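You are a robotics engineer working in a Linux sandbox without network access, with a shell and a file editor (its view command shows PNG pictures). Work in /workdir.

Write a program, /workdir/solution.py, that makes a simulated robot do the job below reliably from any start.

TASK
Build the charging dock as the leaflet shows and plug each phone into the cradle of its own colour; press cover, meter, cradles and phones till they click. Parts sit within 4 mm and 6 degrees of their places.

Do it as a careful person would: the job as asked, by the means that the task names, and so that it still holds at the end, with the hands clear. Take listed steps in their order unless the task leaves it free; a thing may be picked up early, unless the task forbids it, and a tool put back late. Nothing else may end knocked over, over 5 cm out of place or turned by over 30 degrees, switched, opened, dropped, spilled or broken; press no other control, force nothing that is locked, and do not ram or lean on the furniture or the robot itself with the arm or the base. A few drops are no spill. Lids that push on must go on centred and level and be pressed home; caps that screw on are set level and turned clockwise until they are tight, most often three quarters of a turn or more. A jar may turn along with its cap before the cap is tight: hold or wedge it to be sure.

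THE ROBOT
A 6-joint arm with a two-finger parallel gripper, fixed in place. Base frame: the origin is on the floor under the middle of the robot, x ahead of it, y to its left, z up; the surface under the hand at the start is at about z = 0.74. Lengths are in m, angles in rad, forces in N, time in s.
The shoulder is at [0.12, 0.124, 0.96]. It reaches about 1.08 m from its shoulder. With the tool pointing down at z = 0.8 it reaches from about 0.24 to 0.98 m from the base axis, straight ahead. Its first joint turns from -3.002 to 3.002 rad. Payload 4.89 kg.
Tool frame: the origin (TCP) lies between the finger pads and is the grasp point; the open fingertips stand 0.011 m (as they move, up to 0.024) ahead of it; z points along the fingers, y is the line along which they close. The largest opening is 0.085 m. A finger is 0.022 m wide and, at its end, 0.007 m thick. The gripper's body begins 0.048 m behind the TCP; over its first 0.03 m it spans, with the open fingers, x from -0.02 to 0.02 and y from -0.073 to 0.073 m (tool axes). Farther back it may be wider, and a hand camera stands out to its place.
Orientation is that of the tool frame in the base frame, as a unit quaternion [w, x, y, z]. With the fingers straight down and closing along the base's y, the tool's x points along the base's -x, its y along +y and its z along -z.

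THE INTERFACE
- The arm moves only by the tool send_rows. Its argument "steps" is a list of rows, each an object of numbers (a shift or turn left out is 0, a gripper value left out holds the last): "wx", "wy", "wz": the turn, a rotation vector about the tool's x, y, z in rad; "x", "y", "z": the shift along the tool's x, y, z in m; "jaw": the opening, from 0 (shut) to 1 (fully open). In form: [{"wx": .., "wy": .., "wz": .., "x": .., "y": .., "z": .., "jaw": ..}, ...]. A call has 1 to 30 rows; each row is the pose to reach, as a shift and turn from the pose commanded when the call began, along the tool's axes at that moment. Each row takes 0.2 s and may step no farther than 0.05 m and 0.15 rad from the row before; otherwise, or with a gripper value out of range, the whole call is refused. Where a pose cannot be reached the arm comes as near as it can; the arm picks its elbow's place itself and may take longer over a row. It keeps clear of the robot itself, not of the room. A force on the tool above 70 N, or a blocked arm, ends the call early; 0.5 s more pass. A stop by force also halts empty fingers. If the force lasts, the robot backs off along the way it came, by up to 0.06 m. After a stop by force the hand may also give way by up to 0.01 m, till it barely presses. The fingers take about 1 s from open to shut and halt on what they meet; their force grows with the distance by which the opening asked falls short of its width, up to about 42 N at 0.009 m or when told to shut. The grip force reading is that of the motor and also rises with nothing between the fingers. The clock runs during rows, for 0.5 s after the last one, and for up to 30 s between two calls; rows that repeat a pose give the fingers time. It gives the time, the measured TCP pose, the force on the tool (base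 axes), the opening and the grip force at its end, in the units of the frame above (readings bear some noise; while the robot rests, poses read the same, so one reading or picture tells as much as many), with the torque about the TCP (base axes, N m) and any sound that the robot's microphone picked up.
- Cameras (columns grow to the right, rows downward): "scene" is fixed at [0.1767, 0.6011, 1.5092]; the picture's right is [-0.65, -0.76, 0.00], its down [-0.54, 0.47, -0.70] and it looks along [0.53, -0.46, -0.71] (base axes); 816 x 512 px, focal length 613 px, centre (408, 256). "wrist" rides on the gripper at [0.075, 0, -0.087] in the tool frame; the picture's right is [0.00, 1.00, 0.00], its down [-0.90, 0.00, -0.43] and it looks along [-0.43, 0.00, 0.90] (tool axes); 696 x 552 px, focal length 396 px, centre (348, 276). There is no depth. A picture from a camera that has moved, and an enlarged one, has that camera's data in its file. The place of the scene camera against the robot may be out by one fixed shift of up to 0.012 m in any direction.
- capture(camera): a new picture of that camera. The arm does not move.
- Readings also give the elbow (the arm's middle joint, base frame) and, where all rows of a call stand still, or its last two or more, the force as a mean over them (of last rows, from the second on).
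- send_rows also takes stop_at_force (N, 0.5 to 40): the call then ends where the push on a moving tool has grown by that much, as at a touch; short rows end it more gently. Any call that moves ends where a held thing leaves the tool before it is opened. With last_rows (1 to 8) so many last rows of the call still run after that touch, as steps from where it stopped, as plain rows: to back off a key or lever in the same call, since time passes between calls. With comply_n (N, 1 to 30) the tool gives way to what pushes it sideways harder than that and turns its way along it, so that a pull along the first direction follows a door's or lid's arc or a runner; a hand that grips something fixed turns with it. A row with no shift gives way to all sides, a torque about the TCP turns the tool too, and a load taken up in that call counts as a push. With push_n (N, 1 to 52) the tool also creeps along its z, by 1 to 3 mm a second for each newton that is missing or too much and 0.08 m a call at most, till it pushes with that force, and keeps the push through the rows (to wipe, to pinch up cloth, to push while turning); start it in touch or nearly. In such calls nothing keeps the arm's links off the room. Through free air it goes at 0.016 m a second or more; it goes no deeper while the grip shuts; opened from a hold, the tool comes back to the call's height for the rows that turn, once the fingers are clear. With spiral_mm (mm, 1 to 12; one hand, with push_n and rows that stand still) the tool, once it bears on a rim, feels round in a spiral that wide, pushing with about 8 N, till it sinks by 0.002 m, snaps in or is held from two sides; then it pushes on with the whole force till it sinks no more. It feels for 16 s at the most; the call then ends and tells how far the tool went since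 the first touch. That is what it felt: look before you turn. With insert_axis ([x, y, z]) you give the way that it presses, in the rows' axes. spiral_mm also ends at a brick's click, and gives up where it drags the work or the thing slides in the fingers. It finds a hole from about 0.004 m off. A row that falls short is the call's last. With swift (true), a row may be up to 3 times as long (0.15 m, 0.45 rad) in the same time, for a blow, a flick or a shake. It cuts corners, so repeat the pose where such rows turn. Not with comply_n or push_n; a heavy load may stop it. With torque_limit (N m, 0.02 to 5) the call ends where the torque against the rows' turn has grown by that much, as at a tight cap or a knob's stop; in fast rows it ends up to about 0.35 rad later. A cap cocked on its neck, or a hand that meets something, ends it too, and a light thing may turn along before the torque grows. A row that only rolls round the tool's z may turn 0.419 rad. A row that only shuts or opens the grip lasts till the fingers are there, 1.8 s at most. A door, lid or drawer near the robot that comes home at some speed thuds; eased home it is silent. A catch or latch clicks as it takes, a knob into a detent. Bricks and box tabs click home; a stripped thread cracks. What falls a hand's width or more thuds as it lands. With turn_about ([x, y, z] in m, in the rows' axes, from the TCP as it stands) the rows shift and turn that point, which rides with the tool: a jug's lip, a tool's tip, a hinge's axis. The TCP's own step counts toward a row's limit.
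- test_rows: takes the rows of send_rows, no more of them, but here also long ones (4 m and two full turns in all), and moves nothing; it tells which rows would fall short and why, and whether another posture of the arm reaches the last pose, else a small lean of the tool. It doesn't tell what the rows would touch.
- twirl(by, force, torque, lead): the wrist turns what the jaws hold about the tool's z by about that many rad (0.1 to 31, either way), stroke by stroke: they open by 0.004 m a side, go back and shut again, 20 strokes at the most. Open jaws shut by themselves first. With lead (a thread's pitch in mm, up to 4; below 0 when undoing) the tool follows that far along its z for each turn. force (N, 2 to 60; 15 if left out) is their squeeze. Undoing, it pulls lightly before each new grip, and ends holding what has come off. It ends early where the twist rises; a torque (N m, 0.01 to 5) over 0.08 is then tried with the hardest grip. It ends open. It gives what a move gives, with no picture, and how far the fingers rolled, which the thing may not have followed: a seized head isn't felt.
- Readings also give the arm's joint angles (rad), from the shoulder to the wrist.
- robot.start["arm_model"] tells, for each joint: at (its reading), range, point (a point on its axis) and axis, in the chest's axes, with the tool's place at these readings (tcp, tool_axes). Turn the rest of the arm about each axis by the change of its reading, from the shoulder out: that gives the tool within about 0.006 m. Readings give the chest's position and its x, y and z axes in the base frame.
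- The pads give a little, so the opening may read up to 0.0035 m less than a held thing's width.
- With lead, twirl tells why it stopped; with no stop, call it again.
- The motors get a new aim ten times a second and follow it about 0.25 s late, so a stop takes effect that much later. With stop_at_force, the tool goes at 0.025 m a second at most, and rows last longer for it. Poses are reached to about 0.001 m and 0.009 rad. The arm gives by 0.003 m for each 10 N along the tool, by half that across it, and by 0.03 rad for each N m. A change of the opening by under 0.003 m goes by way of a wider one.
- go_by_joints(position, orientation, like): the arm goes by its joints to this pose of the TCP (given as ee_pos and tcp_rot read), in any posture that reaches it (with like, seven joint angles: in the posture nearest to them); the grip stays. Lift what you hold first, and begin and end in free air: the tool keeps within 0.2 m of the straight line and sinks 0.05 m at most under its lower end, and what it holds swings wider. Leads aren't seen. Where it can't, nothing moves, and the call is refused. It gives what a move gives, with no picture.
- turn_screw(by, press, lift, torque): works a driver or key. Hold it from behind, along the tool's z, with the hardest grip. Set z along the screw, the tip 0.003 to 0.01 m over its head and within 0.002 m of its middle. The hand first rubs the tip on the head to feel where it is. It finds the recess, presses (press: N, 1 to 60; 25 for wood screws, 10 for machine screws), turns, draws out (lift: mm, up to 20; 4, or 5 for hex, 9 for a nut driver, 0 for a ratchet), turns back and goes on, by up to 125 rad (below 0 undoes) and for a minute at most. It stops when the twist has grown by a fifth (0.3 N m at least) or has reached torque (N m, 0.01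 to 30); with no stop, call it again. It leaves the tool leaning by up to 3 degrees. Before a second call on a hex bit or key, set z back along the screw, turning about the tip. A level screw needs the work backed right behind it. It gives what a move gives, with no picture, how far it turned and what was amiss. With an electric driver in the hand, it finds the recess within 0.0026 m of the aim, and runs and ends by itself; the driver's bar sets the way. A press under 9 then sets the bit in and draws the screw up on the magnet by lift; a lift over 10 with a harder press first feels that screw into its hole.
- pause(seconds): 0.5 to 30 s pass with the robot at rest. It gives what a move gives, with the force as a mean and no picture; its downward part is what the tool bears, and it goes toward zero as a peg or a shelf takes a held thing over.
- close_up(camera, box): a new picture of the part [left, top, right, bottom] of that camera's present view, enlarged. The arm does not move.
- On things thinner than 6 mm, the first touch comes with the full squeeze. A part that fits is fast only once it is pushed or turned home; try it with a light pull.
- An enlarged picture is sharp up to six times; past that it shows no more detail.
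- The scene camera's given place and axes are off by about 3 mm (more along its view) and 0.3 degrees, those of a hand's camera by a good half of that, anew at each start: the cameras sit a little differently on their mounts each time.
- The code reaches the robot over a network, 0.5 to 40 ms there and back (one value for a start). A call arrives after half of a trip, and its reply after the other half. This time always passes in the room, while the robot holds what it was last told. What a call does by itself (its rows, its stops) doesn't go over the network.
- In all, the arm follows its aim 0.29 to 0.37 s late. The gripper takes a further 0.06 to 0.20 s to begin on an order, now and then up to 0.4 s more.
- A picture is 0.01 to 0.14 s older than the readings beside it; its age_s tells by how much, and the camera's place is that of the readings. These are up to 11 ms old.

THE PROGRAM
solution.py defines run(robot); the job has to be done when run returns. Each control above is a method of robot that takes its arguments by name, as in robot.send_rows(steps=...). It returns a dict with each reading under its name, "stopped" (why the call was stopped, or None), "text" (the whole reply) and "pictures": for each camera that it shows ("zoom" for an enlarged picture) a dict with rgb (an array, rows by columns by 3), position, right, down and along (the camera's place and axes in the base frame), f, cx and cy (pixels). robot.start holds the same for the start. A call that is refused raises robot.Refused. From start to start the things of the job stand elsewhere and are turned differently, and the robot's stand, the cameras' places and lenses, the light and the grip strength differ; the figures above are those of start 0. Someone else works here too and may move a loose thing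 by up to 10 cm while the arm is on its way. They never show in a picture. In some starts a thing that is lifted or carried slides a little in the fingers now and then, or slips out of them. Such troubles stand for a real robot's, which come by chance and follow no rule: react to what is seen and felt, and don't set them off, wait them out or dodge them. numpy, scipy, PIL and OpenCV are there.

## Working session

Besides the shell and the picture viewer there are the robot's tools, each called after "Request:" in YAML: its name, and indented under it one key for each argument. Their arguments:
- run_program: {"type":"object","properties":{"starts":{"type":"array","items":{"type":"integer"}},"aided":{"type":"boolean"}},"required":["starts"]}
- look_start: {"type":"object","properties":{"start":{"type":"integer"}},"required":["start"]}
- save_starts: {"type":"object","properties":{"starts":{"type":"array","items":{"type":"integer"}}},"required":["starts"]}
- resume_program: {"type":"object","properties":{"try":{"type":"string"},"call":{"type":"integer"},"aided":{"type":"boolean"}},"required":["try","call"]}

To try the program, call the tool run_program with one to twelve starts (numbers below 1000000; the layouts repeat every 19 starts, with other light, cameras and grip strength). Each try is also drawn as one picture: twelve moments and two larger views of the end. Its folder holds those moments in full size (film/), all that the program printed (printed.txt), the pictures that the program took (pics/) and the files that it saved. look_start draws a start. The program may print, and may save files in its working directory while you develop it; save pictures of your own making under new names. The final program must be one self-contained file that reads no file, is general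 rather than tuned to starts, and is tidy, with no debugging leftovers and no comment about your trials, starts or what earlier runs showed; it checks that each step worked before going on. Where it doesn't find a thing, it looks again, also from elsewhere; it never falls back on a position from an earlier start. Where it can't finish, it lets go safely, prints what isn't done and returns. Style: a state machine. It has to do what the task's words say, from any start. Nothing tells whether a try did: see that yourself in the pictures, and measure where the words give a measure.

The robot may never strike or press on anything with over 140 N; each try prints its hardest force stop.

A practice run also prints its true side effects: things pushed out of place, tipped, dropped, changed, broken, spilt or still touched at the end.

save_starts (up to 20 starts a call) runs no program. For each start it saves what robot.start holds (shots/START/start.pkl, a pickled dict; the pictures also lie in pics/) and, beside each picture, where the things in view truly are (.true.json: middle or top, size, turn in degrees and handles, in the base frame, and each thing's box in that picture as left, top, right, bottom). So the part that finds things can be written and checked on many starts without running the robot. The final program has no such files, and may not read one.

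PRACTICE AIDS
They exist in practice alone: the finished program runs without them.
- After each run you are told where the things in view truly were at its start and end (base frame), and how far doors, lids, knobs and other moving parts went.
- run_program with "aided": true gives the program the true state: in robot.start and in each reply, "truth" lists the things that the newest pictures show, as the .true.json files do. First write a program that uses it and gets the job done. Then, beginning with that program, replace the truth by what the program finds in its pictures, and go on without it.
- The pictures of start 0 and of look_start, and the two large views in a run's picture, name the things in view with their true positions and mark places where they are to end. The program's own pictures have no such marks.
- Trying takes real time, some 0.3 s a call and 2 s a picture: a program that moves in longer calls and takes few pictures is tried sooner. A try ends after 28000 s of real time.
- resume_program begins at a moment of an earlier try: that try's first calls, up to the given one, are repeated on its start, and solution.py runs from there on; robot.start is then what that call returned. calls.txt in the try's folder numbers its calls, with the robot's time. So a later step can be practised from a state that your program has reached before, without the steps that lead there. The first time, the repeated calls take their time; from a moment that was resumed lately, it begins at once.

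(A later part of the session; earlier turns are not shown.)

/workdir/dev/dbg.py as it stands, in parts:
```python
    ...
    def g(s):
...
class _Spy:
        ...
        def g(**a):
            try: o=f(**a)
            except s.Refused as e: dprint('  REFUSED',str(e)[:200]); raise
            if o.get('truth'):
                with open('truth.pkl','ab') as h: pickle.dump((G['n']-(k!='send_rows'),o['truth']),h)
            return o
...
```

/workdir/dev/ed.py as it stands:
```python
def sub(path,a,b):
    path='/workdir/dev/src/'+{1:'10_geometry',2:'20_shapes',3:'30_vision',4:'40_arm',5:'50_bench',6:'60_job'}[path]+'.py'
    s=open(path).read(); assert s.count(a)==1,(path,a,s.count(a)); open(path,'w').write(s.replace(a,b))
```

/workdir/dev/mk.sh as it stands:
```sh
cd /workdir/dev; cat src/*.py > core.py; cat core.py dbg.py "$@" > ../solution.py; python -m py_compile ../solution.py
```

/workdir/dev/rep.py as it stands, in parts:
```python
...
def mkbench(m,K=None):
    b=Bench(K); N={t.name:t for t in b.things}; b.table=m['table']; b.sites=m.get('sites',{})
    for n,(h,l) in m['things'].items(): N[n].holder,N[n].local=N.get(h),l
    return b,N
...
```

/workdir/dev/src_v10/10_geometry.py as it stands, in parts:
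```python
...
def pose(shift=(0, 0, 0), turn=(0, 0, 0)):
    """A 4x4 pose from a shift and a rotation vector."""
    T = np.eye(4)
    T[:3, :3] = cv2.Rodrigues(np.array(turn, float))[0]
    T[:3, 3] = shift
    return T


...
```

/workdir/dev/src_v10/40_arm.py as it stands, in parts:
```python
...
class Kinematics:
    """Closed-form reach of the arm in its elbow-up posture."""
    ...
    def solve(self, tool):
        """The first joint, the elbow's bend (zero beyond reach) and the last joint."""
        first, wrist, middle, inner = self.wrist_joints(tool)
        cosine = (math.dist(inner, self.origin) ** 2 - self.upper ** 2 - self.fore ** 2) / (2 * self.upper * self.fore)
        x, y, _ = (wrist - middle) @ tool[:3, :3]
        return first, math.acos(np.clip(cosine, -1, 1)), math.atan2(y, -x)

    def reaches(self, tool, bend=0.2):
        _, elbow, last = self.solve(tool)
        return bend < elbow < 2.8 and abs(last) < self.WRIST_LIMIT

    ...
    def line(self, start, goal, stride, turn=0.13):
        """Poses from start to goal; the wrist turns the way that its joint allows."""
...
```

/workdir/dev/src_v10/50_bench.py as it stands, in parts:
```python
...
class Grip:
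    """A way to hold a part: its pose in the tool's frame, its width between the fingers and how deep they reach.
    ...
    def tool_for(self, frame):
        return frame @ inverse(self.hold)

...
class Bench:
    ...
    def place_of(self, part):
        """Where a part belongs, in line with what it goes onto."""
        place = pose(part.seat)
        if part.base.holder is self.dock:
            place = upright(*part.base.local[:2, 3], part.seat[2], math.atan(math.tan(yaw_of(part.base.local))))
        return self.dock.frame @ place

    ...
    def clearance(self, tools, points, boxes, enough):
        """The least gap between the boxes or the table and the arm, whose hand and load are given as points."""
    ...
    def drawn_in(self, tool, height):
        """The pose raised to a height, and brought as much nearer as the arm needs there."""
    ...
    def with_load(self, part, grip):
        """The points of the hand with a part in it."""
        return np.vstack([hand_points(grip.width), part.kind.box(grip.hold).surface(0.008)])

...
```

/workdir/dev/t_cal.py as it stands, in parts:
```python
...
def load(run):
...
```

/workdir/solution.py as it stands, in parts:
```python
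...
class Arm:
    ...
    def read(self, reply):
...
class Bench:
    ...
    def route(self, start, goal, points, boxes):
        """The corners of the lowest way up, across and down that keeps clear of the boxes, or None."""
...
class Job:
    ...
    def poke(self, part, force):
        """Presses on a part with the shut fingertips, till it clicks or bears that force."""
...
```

View /workdir/runs/040_start126/film.png

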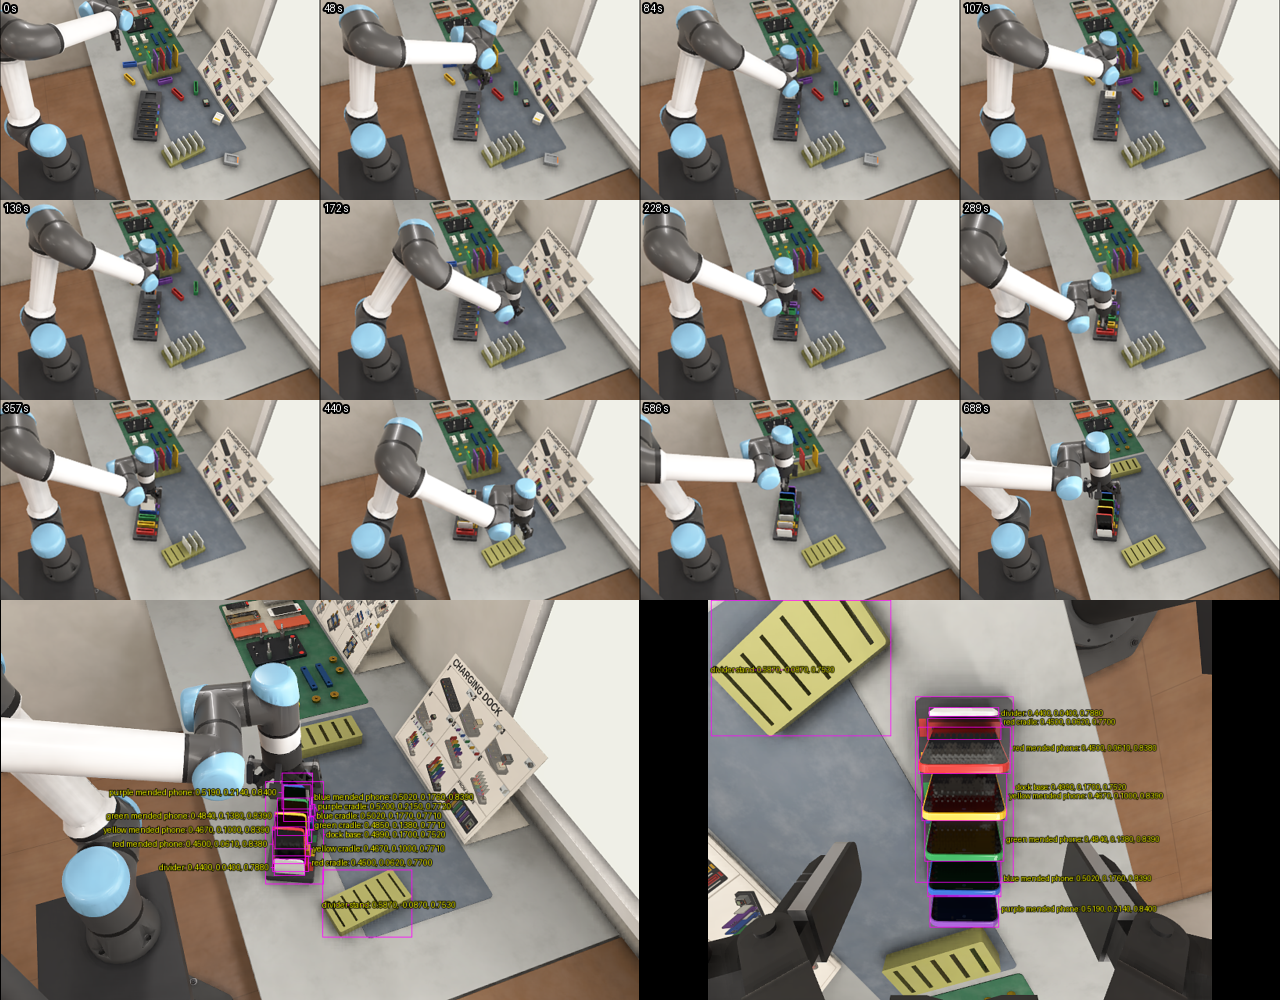

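```bash
cd /workdir/dev; awk '/LOCATE blue phone/{f=1} /LOCATE green phone/{f=0} f' ../runs/040_start133/log.txt | cut -c1-190 | grep -v "  cmd" | head -70; awk '/LOCATE green phone/{f=1} /LOCATE yellow phone/{f=0} f' ../runs/040_start128/log.txt | cut -c1-150 | tail -42
```

```text
[394 t=573] LOCATE blue phone
  fit m097 d= blue phone [ 0.3 -0.2 -0.2 2.9 -0.3 0.2] merit 0.77 sup 0.90 seen 0.41
  grip w 72 yaw -1 roll 0.00 pitch -0.00 at [803.6 487.1 896.8] up [ -0.5 -0.2 100. ] 
[396 t=577] GRASP 
  grip 71.9 F 22.4 [-0.1 -0.2 0.2]
[400 t=583] CARRY 
[400 t=583] PARK 
  at [804.9 487.4 933.5] [-0.2 0. -1.1]
  >> 402 ["stopped in row 2: the force on the tool changed by as much as was asked; the commanded pose now lies on the row's line, as far along as the tool got", "STOPPED stopped in row 2: t
  at [804.6 486.9 882.9] [-0.1 -0.6 0.6]
  at [804.6 486.9 882.9] [-0.1 0.4 0. ]
  at [804.1 487.3 935. ] [-0.1 0.1 0.2]
[404 t=590] LOCATE blue phone
  fit m098 d= blue phone [-0.3 0. -0.2 1. 0.6 -0.2] merit 0.80 sup 0.93 seen 0.41
  grip w 72 yaw -1 roll 0.00 pitch -0.01 at [803.8 487. 896.6] up [ -0.5 -0.1 100. ] 
[406 t=592] GRASP 
  grip 72.1 F 22.8 [0.1 0.1 0. ]
[410 t=598] CARRY 
[410 t=598] PARK 
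  at [805.9 488.9 935.1] [ 0.5 0.1 -1.1]
  >> 412 ["stopped in row 2: the force on the tool changed by as much as was asked; the commanded pose now lies on the row's line, as far along as the tool got", "STOPPED stopped in row 2: t
  at [805.7 488.3 883. ] [0.2 0. 0.1]
  at [805.7 488.3 883. ] [-0.1 -0.1 0. ]
  at [805.9 489.4 936.2] [ 0.8 -0.7 0.9]
[414 t=606] LOCATE blue phone
  fit m099 d= blue phone [-0. -1.2 -0.3 -0.9 -2.8 0.3] merit 0.68 sup 0.79 seen 0.41
  grip w 72 yaw -1 roll 0.00 pitch -0.00 at [803.9 488.2 896.3] up [ -0.3 -0.2 100. ] 
[416 t=608] GRASP 
  grip 71.7 F 22.3 [-0.2 -0.7 1.5]
[420 t=614] CARRY 
[421 t=618] ALIGN 
  fit m100 d= dock [-0.1 0. -0.1 -0. 0.1 0.1] merit 0.63 sup 0.76 seen 0.18
  fit m101 d= blue phone [ 0.7 -0.8 0.8 6.9 5.4 3.4] merit 0.81 sup 0.97 seen 0.61
  fit m102 d= blue phone [ 0.6 -0.9 0.7 9.7 5.4 1. ] merit 0.81 sup 0.98 seen 0.61
[426 t=620] AIM 
[428 t=623] INSERT 
[434 t=631] CHECK 
  fit m103 d= dock [ 0.1 0.2 -0. -0.2 -0.2 -0.4] merit 0.60 sup 0.71 seen 0.20
  fit m104 d= blue phone [10. -1.5 -0.3 -0.3 73.4 8.2] merit 0.50 sup 0.69 seen 0.44
[435 t=631] PUSH 
  at [539.1 257.7 997.7] [0.1 0.7 0.2]
  at [544.2 259. 940.3] [-0.1 0.5 0.3]
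  at [544. 258.9 937.4] [-0.7 -0.2 0.2]
  at [544.1 258.9 937. ] [-0.2 -0.3 1.5]
  >> 440 ['heard: snap']
  at [544. 258. 935.] [-0.2 -0.3 0. ]
  at [539.8 259. 996.4] [-0.2 -0.5 0.1]
[441 t=639] CHECK 
  fit m105 d= dock [-0. 0. 0. -0.3 0. -0.1] merit 0.63 sup 0.74 seen 0.20
  fit m106 d= blue phone [-0. 0.1 0.1 -0.5 3.1 -2.3] merit 0.81 sup 0.94 seen 0.46
  grip w 72 yaw 163 roll -0.01 pitch -0.00 at [540.3 519.4 896.2] up [ 0.3 -0.7 100. ] 
[395 t=560] GRASP 
  grip 71.8 F 30.3 [-0.2 -0.3 0.3]
[399 t=566] CARRY 
[401 t=576] ALIGN 
  fit m105 d= dock [ 0.1 -0.1 0. -0.3 -0.2 0.7] merit 0.67 sup 0.79 seen 0.25
  fit m106 d= green phone [ 1.5 -0.4 -2.2 4.4 8.4 0.7] merit 0.86 sup 1.00 seen 0.61
  fit m107 d= green phone [ 1.5 -0.4 -2.2 4.5 8.5 1.3] merit 0.86 sup 1.00 seen 0.61
[406 t=578] AIM 
  cmd [-0. -0. 23.] is [-2.5 0.4 22.8] [ 2 4 -3] F [-0. 0.3 -2.1]
  cmd [ 1.7 -0.3 23. ] is [-0.3 0.4 22.3] [ 2 4 -3] F [ 0. 0.1 -1.9]
[408 t=582] INSERT 
  cmd [ 2. -0.5 16.5] is [-0.4 0.2 16.6] [ 2 4 -3] F [-0.2 -0. -1.6]
  cmd [ 2. -0.5 12.5] is [ 0.5 -0.5 12.6] [ 2 4 -3] F [-0.1 -0.2 -1.7]
  cmd [ 2. -0.5 8.5] is [0.8 0.1 8.2] [ 2 4 -3] F [-0.1 0.1 -1.9]
  cmd [ 2. -0.5 4.5] is [0.8 0.4 4.4] [ 2 4 -3] F [-0.1 -0.2 -1.8]
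[414 t=589] CHECK 
  fit m108 d= dock [-0.1 0.2 -0.3 0.1 -0.7 -0.6] merit 0.72 sup 0.85 seen 0.25
  fit m109 d= green phone [ 6.1 -2. -0.6 0.8 44.3 -15.4] merit 0.67 sup 0.77 seen 0.47
[415 t=589] PUSH 
  at [636.2 218.7 997.4] [-0.2 0.2 0.7]
  at [636.4 219.7 943.6] [-0.3 -0.5 0.5]
  at [636.3 220. 940.1] [ 0. 0.3 -0.9]
  at [636.3 219.9 939.3] [ 0.3 -0.3 0.5]
  at [636.4 219.9 939.2] [0.6 0.8 2.2]
  at [636.8 221.3 938.8] [ 0.6 -0.9 2.8]
  >> 422 ['heard: snap']
  at [636.9 221.3 937.8] [1.4 1.6 4.8]
  >> 423 ['heard: pop']
  at [636.6 217.5 997. ] [-0.2 0.6 -0.5]
  at [547.2 232.5 853.8] [ 0.4 -1.3 -0.9]
  at [574.7 230.3 806.6] [ 0.1 -0.6 0.5]
  at [577. 230.2 804.6] [0.6 0. 0.3]
  at [577.7 231. 803.4] [-0.4 -0.1 0.8]
  at [578.3 230.2 802.2] [-0.4 0.3 -0.2]
  at [578.7 229.9 802. ] [-1.2 0.9 2.1]
  >> 430 ['heard: snap']
  at [578.4 229.9 802.1] [-4.1 0.7 4.9]
  at [546. 229.8 853.6] [ 0.1 -0.1 0.8]
[431 t=613] CHECK 
  fit m110 d= dock [ 0. -0.2 0. -0.1 -0.6 0.2] merit 0.72 sup 0.85 seen 0.24
  fit m111 d= green phone [ 0.3 0.2 -0.7 -1.6 -4. 1. ] merit 0.86 sup 1.00 seen 0.47
```

```bash
cd /workdir/dev; cat > t_rt.py <<'E'
import sys
from rep import *
for n in sys.argv[2:]:
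    m=pickle.load(open(f'/workdir/runs/{sys.argv[1]}/state{n}.pkl','rb'))
    K=Kinematics(m['start']); b,N=mkbench(m,K); p=N[m['part']]; g=Grip(**m['grip'])
    start=m['aim']; goal=g.tool_for(b.place_of(p)@pose((0,0,p.kind.sink+p.kind.hover))@m['flip'])
    pts,boxes=b.with_load(p,g),b.boxes(p)
    print(m['state'],start[:3,3]*1000,goal[:3,3]*1000,K.solve(start),K.solve(goal))
    ends=b.clearance([start,goal],pts,boxes,0.012); print('ends',ends)
    for height in max(start[2, 3], goal[2, 3]) + np.arange(0, 0.2, 0.02):
        corners = [start, b.drawn_in(start, height), b.drawn_in(goal, height), goal]
        up, across, down = (K.line(a, c, 0.012, 0.08) for a, c in itertools.pairwise(corners))
        print('%.3f'%height,all(K.reaches(t,0.1) for t in up+across+down),['%.1f'%(1000*b.clearance(x,pts,boxes,0.012)) for x in (up,across,down)],corners[1][:3,3]*1000, '%.2f'%K.solve(corners[1])[1])
E
OMP_NUM_THREADS=1 python t_rt.py 040_start133 400 420
```

```text
CARRY [803.6 487.1 934.7] [ 561.5  255.7 1018.9] (0.428813433385658, 0.31317664279954965, 0.4443219737214933) (0.23123452177255027, 1.712190973583609, 0.3384473308427771)
ends 0.012
1.019 True ['6.8', '-1.4', '12.0'] [ 778.6  470.6 1018.9] 0.34
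1.039 True ['1.9', '8.1', '12.0'] [ 770.2  465.2 1038.9] 0.36
1.059 True ['0.6', '12.0', '12.0'] [ 761.8  459.7 1058.9] 0.38
1.079 True ['-0.3', '12.0', '12.0'] [ 753.5  454.2 1078.9] 0.38
1.099 True ['0.7', '12.0', '12.0'] [ 745.1  448.7 1098.9] 0.38
1.119 True ['0.5', '12.0', '12.0'] [ 736.7  443.2 1118.9] 0.37
1.139 True ['0.3', '12.0', '12.0'] [ 728.4  437.8 1138.9] 0.35
1.159 True ['-0.0', '12.0', '12.0'] [ 720.   432.3 1158.9] 0.31
1.179 True ['-0.0', '12.0', '12.0'] [ 711.6  426.8 1178.9] 0.27
1.199 True ['-2.8', '12.0', '12.0'] [ 694.9  415.8 1198.9] 0.35
CARRY [803.9 488.2 934.3] [ 560.9  255.3 1020. ] (0.42960888528596675, 0.2939982974983722, 0.4449622246497335) (0.23197088106251226, 1.7128284036441181, 0.3393244500794318)
ends 0.012
1.020 True ['7.0', '-1.2', '12.0'] [ 778.8  471.7 1020. ] 0.31
1.040 True ['2.1', '8.1', '12.0'] [ 770.5  466.3 1040. ] 0.34
1.060 True ['0.8', '12.0', '12.0'] [ 762.1  460.8 1060. ] 0.35
1.080 True ['-0.0', '12.0', '12.0'] [ 753.8  455.3 1080. ] 0.36
1.100 True ['1.0', '12.0', '12.0'] [ 745.4  449.8 1100. ] 0.35
1.120 True ['0.7', '12.0', '12.0'] [ 737.   444.3 1120. ] 0.34
1.140 True ['-0.2', '12.0', '12.0'] [ 728.7  438.8 1140. ] 0.32
1.160 True ['-0.9', '12.0', '12.0'] [ 720.3  433.3 1160. ] 0.28
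1.180 True ['-2.7', '12.0', '12.0'] [ 703.6  422.4 1180. ] 0.37
1.200 True ['-2.6', '12.0', '12.0'] [ 695.2  416.9 1200. ] 0.32
```

```bash
cd /workdir/dev; cat > e_tmp.py <<'E'
from ed import sub
sub(5,'''    def route(self, start, goal, points, boxes):
        """The corners of the lowest way up, across and down that keeps clear of the boxes, or None."""
        ends = self.clearance([start, goal], points, boxes, 0.012)
        for margin in (0.012, 0.004):
''','''    def route(self, start, goal, points, boxes, margins=(0.012, 0.004, 0.003)):
        """The corners of the lowest way up, across and down that keeps clear of the boxes, or None."""
        ends = self.clearance([start, goal], points, boxes, 0.012)
        for margin in margins:
''')
sub(5,'''self.route(lifted, hover, self.with_load(part, grip), boxes)):''','''self.route(lifted, hover, self.with_load(part, grip), boxes, margins=[0.004])):''')
E
python e_tmp.py; sh mk.sh; cat src/*.py > ../solution.py; cd ..; python -m py_compile solution.py; awk 'length>120' solution.py; python -m pyflakes solution.py 2>&1 | head; python - <<'E'
import ast,re
src=open('/workdir/solution.py').read(); t=ast.parse(src)
names=set()
for n in ast.walk(t):
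    if isinstance(n,(ast.FunctionDef,ast.ClassDef)): names.add(n.name)
    if isinstance(n,ast.Name) and isinstance(n.ctx,ast.Store): names.add(n.id)
    if isinstance(n,ast.Attribute) and isinstance(n.ctx,ast.Store): names.add(n.attr)
    if isinstance(n,ast.alias): names.add(n.asname or n.name)
    if isinstance(n,ast.arg): names.add(n.arg)
print([k for k in names if len(re.findall(r'\b%s\b'%re.escape(k),src))<2])
print(re.findall(r'.*(?:open\(|pickle|print\(|truth|start \d|trial|debug|TODO).*',src))
print([l.strip() for l in src.split('\n') if '#' in l and '-----' not in l])
E
wc -l solution.py
```

```text
python3.13: No module named pyflakes
['choose', 'park', 'release', 'grasp', 'calibrate', 'finish', 'check', 'press', 'survey', 'align', 'locate']
['        trials = spread * slack * share', '        score = np.zeros(len(trials))', '                moves = view.leverage(edges.points[index], frame, normals)[:, :6] @ trials.T', '        frames = np.array([frame @ pose(trial[:3], trial[3:]) for trial in trials[best]])', '        print("Not done: " + ", ".join(left) if left else "The dock is built and the phones are plugged in.")', '            print("Unsure: " + doubt)']
['# The hues (degrees) of the coloured tones.', "# The camera's stated axes have more digits than the tool's, but a fixed offset against them.", 'SKIM = 6 * MM  # how far below a lying plate the fingers feel for the table', '# finding things', "# Only the features of its top tell which way round it lies; where they don't show, the first guess stands.", '# A row of slots also matches when it is slid along itself.', '# keeping clear', "# Where the camera looks (x, y) and from how far, with the hand's yaw and pitch; one list for each round.", "# From where a missing thing is looked for: the side and the hand's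 pitch.  The flat views are for one that fell.", '# How often a state may be entered for one part.', "# Where a part's foot is dipped toward its seat, in steps of its play; it is measured anew before each round.", '# moving and looking', '# the part in the hand', '# the states']
1735 solution.py
```

```bash
cd /workdir/dev; cat > e_tmp.py <<'E'
from ed import sub
sub(6,'''it is likely back where it stood."""
''','''it is likely back where it stood."""
        print(f"The {self.part.name} slipped out of the fingers.")
''')
sub(6,'''        """Sets the part down to grip it afresh."""
''','''        """Sets the part down to grip it afresh."""
        print(f"Setting the {self.part.name} down for a new grip.")
''')
sub(6,'''                self.poke(suspect, 10)
''','''                print(f"A latch has opened; pressing the {suspect.name} home again.")
                self.poke(suspect, 10)
''')
E
python e_tmp.py; sh mk.sh; cat src/*.py > ../solution.py; rm -rf src_v11; cp -r src src_v11; cd ..; python -m py_compile solution.py; awk 'length>120' solution.py; tail -5 solution.py; md5sum solution.py
```

```text
        return State.DONE


def run(robot):
    Job(robot).run()
e9071deae0d2ec4bd4f3594c613f8423  solution.py
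```

Request:
run_program:
  starts: [134,135,136,137,138,139,140,141,142,143]

```text
start 134: the program ran to its end; ended at 700 s after 514 calls; force stops 0; side effects: none; picture: runs/041_start134/film.png
truly, at the start (base frame, m): dock base middle [0.64, 0.195, 0.753], turned -90.0 degrees; power module middle [0.78, 0.12, 0.756], turned 23.0 degrees; divider middle [0.565, -0.121, 0.787], turned 4.0 degrees; divider middle [0.6, -0.118, 0.787], turned 4.0 degrees; divider middle [0.632, -0.116, 0.787], turned 4.0 degrees; divider middle [0.664, -0.114, 0.787], turned 4.0 degrees; divider middle [0.693, -0.113, 0.787], turned 4.0 degrees; divider middle [0.725, -0.111, 0.787], turned 4.0 degrees; module cover middle [0.577, -0.023, 0.756], turned -87.0 degrees; current meter middle [0.649, -0.003, 0.75], turned 169.0 degrees; red cradle middle [0.816, 0.33, 0.756], turned -5.0 degrees; red mended phone middle [0.622, 0.499, 0.821], turned 178.0 degrees; yellow cradle middle [0.507, 0.397, 0.754], turned 126.0 degrees; yellow mended phone middle [0.701, 0.497, 0.822], turned 178.0 degrees; green cradle middle [0.423, 0.184, 0.754], turned -172.0 degrees; green mended phone middle [0.542, 0.501, 0.821], turned 178.0 degrees
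truly, at the end (base frame, m): dock base middle [0.639, 0.195, 0.753], turned -90.0 degrees; divider middle [0.639, 0.125, 0.79], turned -90.0 degrees; divider middle [0.64, 0.167, 0.79], turned 90.0 degrees; divider middle [0.64, 0.209, 0.79], turned 90.0 degrees; divider middle [0.64, 0.251, 0.79], turned 90.0 degrees; divider middle [0.64, 0.293, 0.79], turned 90.0 degrees; divider middle [0.639, 0.335, 0.79], turned 90.0 degrees; module cover middle [0.639, 0.077, 0.778], turned -90.0 degrees; current meter middle [0.639, 0.077, 0.794], turned -90.0 degrees; red cradle middle [0.639, 0.314, 0.772], turned -90.0 degrees; red mended phone middle [0.639, 0.314, 0.84], turned -90.0 degrees; yellow cradle middle [0.639, 0.272, 0.772], turned 90.0 degrees; yellow mended phone middle [0.639, 0.272, 0.84], turned -90.0 degrees; green cradle middle [0.639, 0.23, 0.772], turned -90.0 degrees; green mended phone middle [0.639, 0.23, 0.84], turned -90.0 degrees; blue cradle middle [0.639, 0.188, 0.772], turned -90.0 degrees
The blue cradle slipped out of the fingers.
The dock is built and the phones are plugged in.

start 135: the program ran to its end; ended at 693 s after 490 calls; force stops 0; side effects: none; picture: runs/041_start135/film.png
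truly, at the start (base frame, m): dock base middle [0.457, 0.2, 0.752], turned 5.0 degrees; power module middle [0.72, -0.09, 0.755], turned 177.0 degrees; divider middle [0.451, -0.068, 0.786], turned 35.0 degrees; divider middle [0.48, -0.048, 0.786], turned 35.0 degrees; divider middle [0.506, -0.029, 0.786], turned 35.0 degrees; divider middle [0.529, -0.012, 0.787], turned 35.0 degrees; divider middle [0.555, 0.006, 0.787], turned 35.0 degrees; divider middle [0.581, 0.025, 0.787], turned 35.0 degrees; module cover middle [0.72, 0.151, 0.756], turned -61.0 degrees; current meter middle [0.632, 0.313, 0.75], turned 95.0 degrees; red cradle middle [0.719, 0.304, 0.756], turned 166.0 degrees; red mended phone middle [0.568, 0.601, 0.822], turned 165.0 degrees; yellow cradle middle [0.516, 0.384, 0.756], turned 177.0 degrees; yellow mended phone middle [0.646, 0.581, 0.822], turned 165.0 degrees; green cradle middle [0.828, 0.051, 0.754], turned 111.0 degrees; green mended phone middle [0.491, 0.621, 0.822], turned 165.0 degrees
truly, at the end (base frame, m): dock base middle [0.456, 0.2, 0.752], turned 5.0 degrees; divider middle [0.523, 0.206, 0.789], turned 5.0 degrees; divider middle [0.481, 0.203, 0.789], turned 5.0 degrees; divider middle [0.439, 0.198, 0.789], turned 5.0 degrees; divider middle [0.398, 0.194, 0.789], turned 5.0 degrees; divider middle [0.356, 0.191, 0.788], turned 5.0 degrees; divider middle [0.316, 0.186, 0.788], turned 6.0 degrees; module cover middle [0.573, 0.211, 0.778], turned 6.0 degrees; current meter middle [0.573, 0.211, 0.794], turned 6.0 degrees; red cradle middle [0.337, 0.189, 0.77], turned -174.0 degrees; red mended phone middle [0.337, 0.189, 0.838], turned 6.0 degrees; yellow cradle middle [0.379, 0.193, 0.771], turned -174.0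 degrees; yellow mended phone middle [0.379, 0.192, 0.839], turned 6.0 degrees; green cradle middle [0.421, 0.197, 0.771], turned -174.0 degrees; green mended phone middle [0.421, 0.196, 0.839], turned 6.0 degrees; blue cradle middle [0.463, 0.201, 0.771], turned 6.0 degrees
A latch has opened; pressing the red cradle home again.
The dock is built and the phones are plugged in.

start 136: the program ran to its end; ended at 698 s after 480 calls; force stops 0; side effects: none; picture: runs/041_start136/film.png
truly, at the start (base frame, m): dock base middle [0.663, -0.353, 0.753], turned -91.0 degrees; power module middle [0.817, -0.433, 0.756], turned -14.0 degrees; divider middle [0.523, -0.718, 0.786], turned 9.0 degrees; divider middle [0.558, -0.713, 0.786], turned 9.0 degrees; divider middle [0.589, -0.708, 0.786], turned 9.0 degrees; divider middle [0.618, -0.703, 0.787], turned 9.0 degrees; divider middle [0.649, -0.698, 0.787], turned 9.0 degrees; divider middle [0.681, -0.693, 0.787], turned 9.0 degrees; module cover middle [0.5, -0.474, 0.754], turned 32.0 degrees; current meter middle [0.708, -0.569, 0.75], turned -1.0 degrees; red cradle middle [0.52, -0.249, 0.754], turned -163.0 degrees; red mended phone middle [0.68, -0.126, 0.822], turned 177.0 degrees; yellow cradle middle [0.506, -0.093, 0.754], turned 43.0 degrees; yellow mended phone middle [0.759, -0.13, 0.822], turned 177.0 degrees; green cradle middle [0.597, -0.583, 0.756], turned -86.0 degrees; green mended phone middle [0.6, -0.122, 0.822], turned 177.0 degrees
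truly, at the end (base frame, m): dock base middle [0.663, -0.353, 0.753], turned -91.0 degrees; divider middle [0.661, -0.423, 0.79], turned -91.0 degrees; divider middle [0.662, -0.381, 0.79], turned -91.0 degrees; divider middle [0.663, -0.339, 0.79], turned -91.0 degrees; divider middle [0.664, -0.297, 0.79], turned -91.0 degrees; divider middle [0.665, -0.252, 0.79], turned 89.0 degrees; divider middle [0.666, -0.211, 0.79], turned 89.0 degrees; module cover middle [0.66, -0.471, 0.778], turned -91.0 degrees; current meter middle [0.66, -0.471, 0.794], turned -91.0 degrees; red cradle middle [0.665, -0.234, 0.772], turned -91.0 degrees; red mended phone middle [0.665, -0.234, 0.84], turned -91.0 degrees; yellow cradle middle [0.664, -0.276, 0.772], turned 89.0 degrees; yellow mended phone middle [0.664, -0.276, 0.84], turned -91.0 degrees; green cradle middle [0.663, -0.318, 0.772], turned -91.0 degrees; green mended phone middle [0.663, -0.318, 0.84], turned -91.0 degrees; blue cradle middle [0.662, -0.36, 0.772], turned 89.0 degrees
The dock is built and the phones are plugged in.

start 137: the program ran to its end; ended at 719 s after 486 calls; force stops 0; side effects: none; picture: runs/041_start137/film.png
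truly, at the start (base frame, m): dock base middle [0.649, 0.269, 0.752], turned 13.0 degrees; power module middle [0.903, 0.512, 0.756], turned 67.0 degrees; divider middle [0.554, -0.09, 0.785], turned 19.0 degrees; divider middle [0.588, -0.078, 0.785], turned 19.0 degrees; divider middle [0.618, -0.068, 0.786], turned 19.0 degrees; divider middle [0.645, -0.059, 0.786], turned 19.0 degrees; divider middle [0.675, -0.049, 0.787], turned 19.0 degrees; divider middle [0.706, -0.038, 0.787], turned 19.0 degrees; module cover middle [0.862, 0.058, 0.756], turned 152.0 degrees; current meter middle [0.696, 0.102, 0.75], turned -161.0 degrees; red cradle middle [0.91, 0.186, 0.756], turned -10.0 degrees; red mended phone middle [0.693, 0.448, 0.821], turned 175.0 degrees; yellow cradle middle [0.857, 0.601, 0.756], turned -88.0 degrees; yellow mended phone middle [0.772, 0.441, 0.822], turned 175.0 degrees; green cradle middle [0.875, -0.069, 0.756], turned -155.0 degrees; green mended phone middle [0.613, 0.456, 0.821], turned 175.0 degrees
truly, at the end (base frame, m): dock base middle [0.648, 0.269, 0.752], turned 13.0 degrees; divider middle [0.714, 0.283, 0.789], turned 13.0 degrees; divider middle [0.672, 0.275, 0.789], turned 13.0 degrees; divider middle [0.631, 0.266, 0.789], turned 13.0 degrees; divider middle [0.592, 0.257, 0.789], turned 13.0 degrees; divider middle [0.552, 0.248, 0.788], turned 12.0 degrees; divider middle [0.512, 0.239, 0.788], turned 13.0 degrees; module cover middle [0.763, 0.295, 0.778], turned 13.0 degrees; current meter middle [0.763, 0.295, 0.794], turned 13.0 degrees; red cradle middle [0.532, 0.243, 0.77], turned -167.0 degrees; red mended phone middle [0.531, 0.243, 0.838], turned 13.0 degrees; yellow cradle middle [0.573, 0.252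, 0.771], turned -168.0 degrees; yellow mended phone middle [0.572, 0.252, 0.839], turned 12.0 degrees; green cradle middle [0.614, 0.262, 0.771], turned -167.0 degrees; green mended phone middle [0.613, 0.262, 0.839], turned 13.0 degrees; blue cradle middle [0.655, 0.271, 0.771], turned -167.0 degrees
The purple phone slipped out of the fingers.
The purple phone slipped out of the fingers.
The dock is built and the phones are plugged in.

start 138: the program ran to its end; ended at 722 s after 491 calls; force stops 0; side effects: none; picture: runs/041_start138/film.png
truly, at the start (base frame, m): dock base middle [0.59, 0.095, 0.753], turned -90.0 degrees; power module middle [0.715, 0.031, 0.756], turned -101.0 degrees; divider middle [0.596, -0.213, 0.787], turned 22.0 degrees; divider middle [0.628, -0.201, 0.787], turned 22.0 degrees; divider middle [0.658, -0.189, 0.787], turned 22.0 degrees; divider middle [0.688, -0.177, 0.787], turned 22.0 degrees; divider middle [0.715, -0.166, 0.787], turned 22.0 degrees; divider middle [0.745, -0.155, 0.787], turned 22.0 degrees; module cover middle [0.758, -0.043, 0.756], turned 111.0 degrees; current meter middle [0.789, 0.177, 0.75], turned -30.0 degrees; red cradle middle [0.392, 0.157, 0.754], turned 47.0 degrees; red mended phone middle [0.581, 0.375, 0.821], turned 171.0 degrees; yellow cradle middle [0.758, 0.417, 0.756], turned -76.0 degrees; yellow mended phone middle [0.66, 0.363, 0.822], turned 171.0 degrees; green cradle middle [0.705, 0.144, 0.756], turned 24.0 degrees; green mended phone middle [0.502, 0.387, 0.821], turned 171.0 degrees
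truly, at the end (base frame, m): dock base middle [0.589, 0.095, 0.753], turned -90.0 degrees; divider middle [0.589, 0.023, 0.79], turned -90.0 degrees; divider middle [0.588, 0.064, 0.79], turned -90.0 degrees; divider middle [0.589, 0.109, 0.79], turned -90.0 degrees; divider middle [0.588, 0.154, 0.79], turned 90.0 degrees; divider middle [0.589, 0.193, 0.79], turned 90.0 degrees; divider middle [0.589, 0.238, 0.79], turned 90.0 degrees; module cover middle [0.589, -0.023, 0.778], turned -89.0 degrees; current meter middle [0.589, -0.023, 0.794], turned -90.0 degrees; red cradle middle [0.588, 0.214, 0.772], turned 90.0 degrees; red mended phone middle [0.588, 0.214, 0.84], turned -90.0 degrees; yellow cradle middle [0.588, 0.172, 0.772], turned -90.0 degrees; yellow mended phone middle [0.588, 0.172, 0.84], turned -90.0 degrees; green cradle middle [0.589, 0.13, 0.772], turned 90.0 degrees; green mended phone middle [0.589, 0.13, 0.84], turned -90.0 degrees; blue cradle middle [0.589, 0.088, 0.772], turned -90.0 degrees
The dock is built and the phones are plugged in.

start 139: the program ran to its end; ended at 697 s after 510 calls; force stops 0; side effects: none; picture: runs/041_start139/film.png
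truly, at the start (base frame, m): dock base middle [0.69, 0.195, 0.753], turned -90.0 degrees; power module middle [0.527, 0.16, 0.754], turned -98.0 degrees; divider middle [0.636, -0.045, 0.787], turned -16.0 degrees; divider middle [0.67, -0.055, 0.787], turned -16.0 degrees; divider middle [0.701, -0.063, 0.787], turned -16.0 degrees; divider middle [0.731, -0.072, 0.787], turned -16.0 degrees; divider middle [0.759, -0.08, 0.787], turned -16.0 degrees; divider middle [0.79, -0.088, 0.787], turned -16.0 degrees; module cover middle [0.889, -0.096, 0.756], turned 114.0 degrees; current meter middle [0.823, -0.216, 0.748], turned 5.0 degrees; red cradle middle [0.873, 0.082, 0.756], turned -15.0 degrees; red mended phone middle [0.638, 0.437, 0.821], turned -179.0 degrees; yellow cradle middle [0.871, 0.289, 0.756], turned -66.0 degrees; yellow mended phone middle [0.718, 0.438, 0.822], turned -179.0 degrees; green cradle middle [0.531, 0.254, 0.754], turned -47.0 degrees; green mended phone middle [0.558, 0.436, 0.821], turned -179.0 degrees
truly, at the end (base frame, m): dock base middle [0.689, 0.195, 0.753], turned -90.0 degrees; divider middle [0.69, 0.335, 0.79], turned 90.0 degrees; divider middle [0.689, 0.293, 0.79], turned 90.0 degrees; divider middle [0.689, 0.251, 0.79], turned 90.0 degrees; divider middle [0.689, 0.209, 0.79], turned 90.0 degrees; divider middle [0.689, 0.167, 0.79], turned 90.0 degrees; divider middle [0.69, 0.125, 0.79], turned -90.0 degrees; module cover middle [0.689, 0.077, 0.778], turned -90.0 degrees; current meter middle [0.689, 0.077, 0.794], turned -90.0 degrees; red cradle middle [0.689, 0.314, 0.772], turned -90.0 degrees; red mended phone middle [0.689, 0.314, 0.84], turned -90.0 degrees; yellow cradle middle [0.689, 0.272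, 0.772], turned -90.0 degrees; yellow mended phone middle [0.689, 0.272, 0.84], turned -90.0 degrees; green cradle middle [0.689, 0.23, 0.772], turned -90.0 degrees; green mended phone middle [0.689, 0.23, 0.84], turned -90.0 degrees; blue cradle middle [0.689, 0.188, 0.772], turned -90.0 degrees
The dock is built and the phones are plugged in.

start 140: the program ran to its end; ended at 789 s after 510 calls; force stops 0; side effects: none; picture: runs/041_start140/film.png
truly, at the start (base frame, m): dock base middle [0.627, 0.133, 0.753], turned 66.0 degrees; power module middle [0.82, 0.18, 0.756], turned -89.0 degrees; divider middle [0.649, -0.139, 0.787], turned -3.0 degrees; divider middle [0.684, -0.141, 0.787], turned -3.0 degrees; divider middle [0.716, -0.142, 0.787], turned -3.0 degrees; divider middle [0.748, -0.144, 0.787], turned -3.0 degrees; divider middle [0.777, -0.145, 0.787], turned -3.0 degrees; divider middle [0.809, -0.147, 0.787], turned -3.0 degrees; module cover middle [0.835, 0.076, 0.756], turned -61.0 degrees; current meter middle [0.434, -0.008, 0.748], turned -95.0 degrees; red cradle middle [0.811, 0.262, 0.756], turned -77.0 degrees; red mended phone middle [0.633, 0.455, 0.821], turned 167.0 degrees; yellow cradle middle [0.789, 0.391, 0.756], turned 160.0 degrees; yellow mended phone middle [0.711, 0.436, 0.822], turned 167.0 degrees; green cradle middle [0.699, 0.345, 0.756], turned 95.0 degrees; green mended phone middle [0.555, 0.473, 0.821], turned 167.0 degrees
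truly, at the end (base frame, m): dock base middle [0.626, 0.133, 0.753], turned 66.0 degrees; divider middle [0.569, 0.005, 0.79], turned 66.0 degrees; divider middle [0.587, 0.044, 0.79], turned 66.0 degrees; divider middle [0.604, 0.085, 0.79], turned 66.0 degrees; divider middle [0.619, 0.118, 0.79], turned 66.0 degrees; divider middle [0.637, 0.159, 0.79], turned 66.0 degrees; divider middle [0.654, 0.197, 0.79], turned 66.0 degrees; module cover middle [0.674, 0.241, 0.778], turned 66.0 degrees; current meter middle [0.674, 0.241, 0.794], turned 66.0 degrees; red cradle middle [0.578, 0.025, 0.772], turned -114.0 degrees; red mended phone middle [0.578, 0.025, 0.84], turned 66.0 degrees; yellow cradle middle [0.595, 0.063, 0.772], turned 66.0 degrees; yellow mended phone middle [0.595, 0.063, 0.84], turned 66.0 degrees; green cradle middle [0.612, 0.101, 0.772], turned 66.0 degrees; green mended phone middle [0.612, 0.101, 0.84], turned 66.0 degrees; blue cradle middle [0.629, 0.14, 0.772], turned 66.0 degrees
The dock is built and the phones are plugged in.

start 141: the program ran to its end; ended at 673 s after 481 calls; force stops 0; side effects: none; picture: runs/041_start141/film.png
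truly, at the start (base frame, m): dock base middle [0.59, 0.074, 0.752], turned -108.0 degrees; power module middle [0.583, 0.29, 0.755], turned -101.0 degrees; divider middle [0.614, -0.16, 0.787], turned -18.0 degrees; divider middle [0.647, -0.171, 0.787], turned -18.0 degrees; divider middle [0.678, -0.181, 0.787], turned -18.0 degrees; divider middle [0.708, -0.191, 0.787], turned -18.0 degrees; divider middle [0.736, -0.2, 0.787], turned -18.0 degrees; divider middle [0.766, -0.21, 0.787], turned -18.0 degrees; module cover middle [0.793, -0.048, 0.756], turned -27.0 degrees; current meter middle [0.87, -0.143, 0.75], turned -154.0 degrees; red cradle middle [0.83, 0.19, 0.756], turned -96.0 degrees; red mended phone middle [0.635, 0.429, 0.821], turned -165.0 degrees; yellow cradle middle [0.833, 0.295, 0.756], turned 38.0 degrees; yellow mended phone middle [0.712, 0.449, 0.822], turned -165.0 degrees; green cradle middle [0.83, 0.146, 0.756], turned -90.0 degrees; green mended phone middle [0.557, 0.408, 0.821], turned -165.0 degrees
truly, at the end (base frame, m): dock base middle [0.589, 0.074, 0.752], turned -108.0 degrees; divider middle [0.63, 0.205, 0.79], turned 72.0 degrees; divider middle [0.618, 0.168, 0.79], turned 73.0 degrees; divider middle [0.605, 0.127, 0.789], turned 73.0 degrees; divider middle [0.592, 0.085, 0.789], turned 72.0 degrees; divider middle [0.58, 0.047, 0.789], turned 72.0 degrees; divider middle [0.566, 0.005, 0.789], turned 72.0 degrees; module cover middle [0.553, -0.038, 0.776], turned -108.0 degrees; current meter middle [0.553, -0.038, 0.792], turned -108.0 degrees; red cradle middle [0.625, 0.188, 0.772], turned -107.0 degrees; red mended phone middle [0.624, 0.187, 0.84], turned -107.0 degrees; yellow cradle middle [0.612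, 0.148, 0.772], turned 72.0 degrees; yellow mended phone middle [0.612, 0.147, 0.84], turned -108.0 degrees; green cradle middle [0.599, 0.108, 0.771], turned -107.0 degrees; green mended phone middle [0.599, 0.107, 0.839], turned -107.0 degrees; blue cradle middle [0.587, 0.068, 0.771], turned -108.0 degrees
The dock is built and the phones are plugged in.

start 142: the program ran to its end; ended at 678 s after 484 calls; force stops 0; side effects: none; picture: runs/041_start142/film.png
truly, at the start (base frame, m): dock base middle [0.427, 0.284, 0.752], turned 0.0 degrees; power module middle [0.384, 0.176, 0.754], turned 37.0 degrees; divider middle [0.512, -0.048, 0.787], turned -29.0 degrees; divider middle [0.542, -0.065, 0.787], turned -29.0 degrees; divider middle [0.57, -0.08, 0.787], turned -29.0 degrees; divider middle [0.598, -0.096, 0.787], turned -29.0 degrees; divider middle [0.624, -0.11, 0.787], turned -29.0 degrees; divider middle [0.651, -0.126, 0.787], turned -29.0 degrees; module cover middle [0.699, 0.142, 0.756], turned 125.0 degrees; current meter middle [0.393, -0.036, 0.748], turned 167.0 degrees; red cradle middle [0.48, 0.114, 0.756], turned -14.0 degrees; red mended phone middle [0.54, 0.419, 0.821], turned 179.0 degrees; yellow cradle middle [0.698, 0.493, 0.756], turned -172.0 degrees; yellow mended phone middle [0.62, 0.418, 0.822], turned 179.0 degrees; green cradle middle [0.555, 0.073, 0.756], turned -142.0 degrees; green mended phone middle [0.46, 0.42, 0.821], turned 179.0 degrees
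truly, at the end (base frame, m): dock base middle [0.426, 0.283, 0.752], turned 0.0 degrees; divider middle [0.284, 0.283, 0.788], turned 0.0 degrees; divider middle [0.325, 0.283, 0.788], turned 0.0 degrees; divider middle [0.367, 0.283, 0.789], turned 0.0 degrees; divider middle [0.409, 0.284, 0.789], turned 0.0 degrees; divider middle [0.452, 0.284, 0.789], turned 0.0 degrees; divider middle [0.493, 0.284, 0.789], turned 0.0 degrees; module cover middle [0.544, 0.284, 0.778], turned 0.0 degrees; current meter middle [0.544, 0.284, 0.794], turned 0.0 degrees; red cradle middle [0.307, 0.283, 0.77], turned 0.0 degrees; red mended phone middle [0.307, 0.283, 0.838], turned 0.0 degrees; yellow cradle middle [0.349, 0.283, 0.771], turned -179.0 degrees; yellow mended phone middle [0.349, 0.283, 0.839], turned 1.0 degrees; green cradle middle [0.391, 0.283, 0.771], turned 1.0 degrees; green mended phone middle [0.391, 0.283, 0.839], turned 1.0 degrees; blue cradle middle [0.433, 0.284, 0.771], turned 0.0 degrees
A latch has opened; pressing the green cradle home again.
The dock is built and the phones are plugged in.

start 143: the program ran to its end; ended at 703 s after 500 calls; force stops 0; side effects: none; picture: runs/041_start143/film.png
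truly, at the start (base frame, m): dock base middle [0.54, 0.245, 0.753], turned -90.0 degrees; power module middle [0.732, 0.135, 0.756], turned 113.0 degrees; divider middle [0.422, -0.069, 0.786], turned 4.0 degrees; divider middle [0.457, -0.066, 0.786], turned 4.0 degrees; divider middle [0.489, -0.064, 0.786], turned 4.0 degrees; divider middle [0.518, -0.062, 0.787], turned 4.0 degrees; divider middle [0.55, -0.06, 0.787], turned 4.0 degrees; divider middle [0.582, -0.058, 0.787], turned 4.0 degrees; module cover middle [0.65, 0.252, 0.756], turned -7.0 degrees; current meter middle [0.734, 0.005, 0.75], turned 38.0 degrees; red cradle middle [0.675, 0.354, 0.756], turned -76.0 degrees; red mended phone middle [0.573, 0.496, 0.822], turned 170.0 degrees; yellow cradle middle [0.355, 0.319, 0.754], turned -167.0 degrees; yellow mended phone middle [0.651, 0.482, 0.822], turned 170.0 degrees; green cradle middle [0.4, 0.216, 0.754], turned -56.0 degrees; green mended phone middle [0.494, 0.511, 0.822], turned 170.0 degrees
truly, at the end (base frame, m): dock base middle [0.538, 0.245, 0.753], turned -90.0 degrees; divider middle [0.538, 0.174, 0.79], turned 90.0 degrees; divider middle [0.538, 0.216, 0.79], turned 90.0 degrees; divider middle [0.539, 0.259, 0.79], turned 90.0 degrees; divider middle [0.539, 0.303, 0.79], turned 90.0 degrees; divider middle [0.538, 0.343, 0.79], turned 90.0 degrees; divider middle [0.539, 0.385, 0.79], turned 90.0 degrees; module cover middle [0.538, 0.127, 0.778], turned -90.0 degrees; current meter middle [0.538, 0.127, 0.794], turned -90.0 degrees; red cradle middle [0.539, 0.364, 0.772], turned -90.0 degrees; red mended phone middle [0.539, 0.364, 0.84], turned -90.0 degrees; yellow cradle middle [0.538, 0.322, 0.772], turned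 90.0 degrees; yellow mended phone middle [0.538, 0.322, 0.84], turned -90.0 degrees; green cradle middle [0.538, 0.28, 0.772], turned -90.0 degrees; green mended phone middle [0.538, 0.28, 0.84], turned -90.0 degrees; blue cradle middle [0.538, 0.238, 0.772], turned -90.0 degrees
The dock is built and the phones are plugged in.
```

```bash
cd /workdir/dev; md5sum ../solution.py ../runs/041_start134/solution.py; ls ../runs/041_start137 ../runs/041_start137/film; ls ../runs/041_start137/pics | tail -6; cat ../runs/041_start137/printed.txt; OMP_NUM_THREADS=1 python - <<'E'
import cv2,glob,numpy as np
ims=[]
for s in range(134,144):
    im=cv2.imread(f'../runs/041_start{s}/film.png')[600:,708:1212].copy()
    cv2.putText(im,str(s),(5,25),0,0.9,(0,0,255),2); ims.append(im)
ims+= [np.zeros_like(ims[0])]*2
cv2.imwrite('/tmp/ends.png',np.vstack([np.hstack(ims[i:i+4]) for i in (0,4,8)]))
E
```

```text
e9071deae0d2ec4bd4f3594c613f8423  ../solution.py
e9071deae0d2ec4bd4f3594c613f8423  ../runs/041_start134/solution.py
../runs/041_start137:
calls.txt
film
film.png
pics
printed.txt
solution.py

../runs/041_start137/film:
00_0s.png
01_48s.png
02_87s.png
03_112s.png
04_143s.png
05_180s.png
06_237s.png
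07_296s.png
08_370s.png
09_457s.png
10_598s.png
11_719s.png
513_zoom.json
513_zoom.png
523_wrist.json
523_wrist.png
531_wrist.json
531_wrist.png
The purple phone slipped out of the fingers.
The purple phone slipped out of the fingers.
The dock is built and the phones are plugged in.
```

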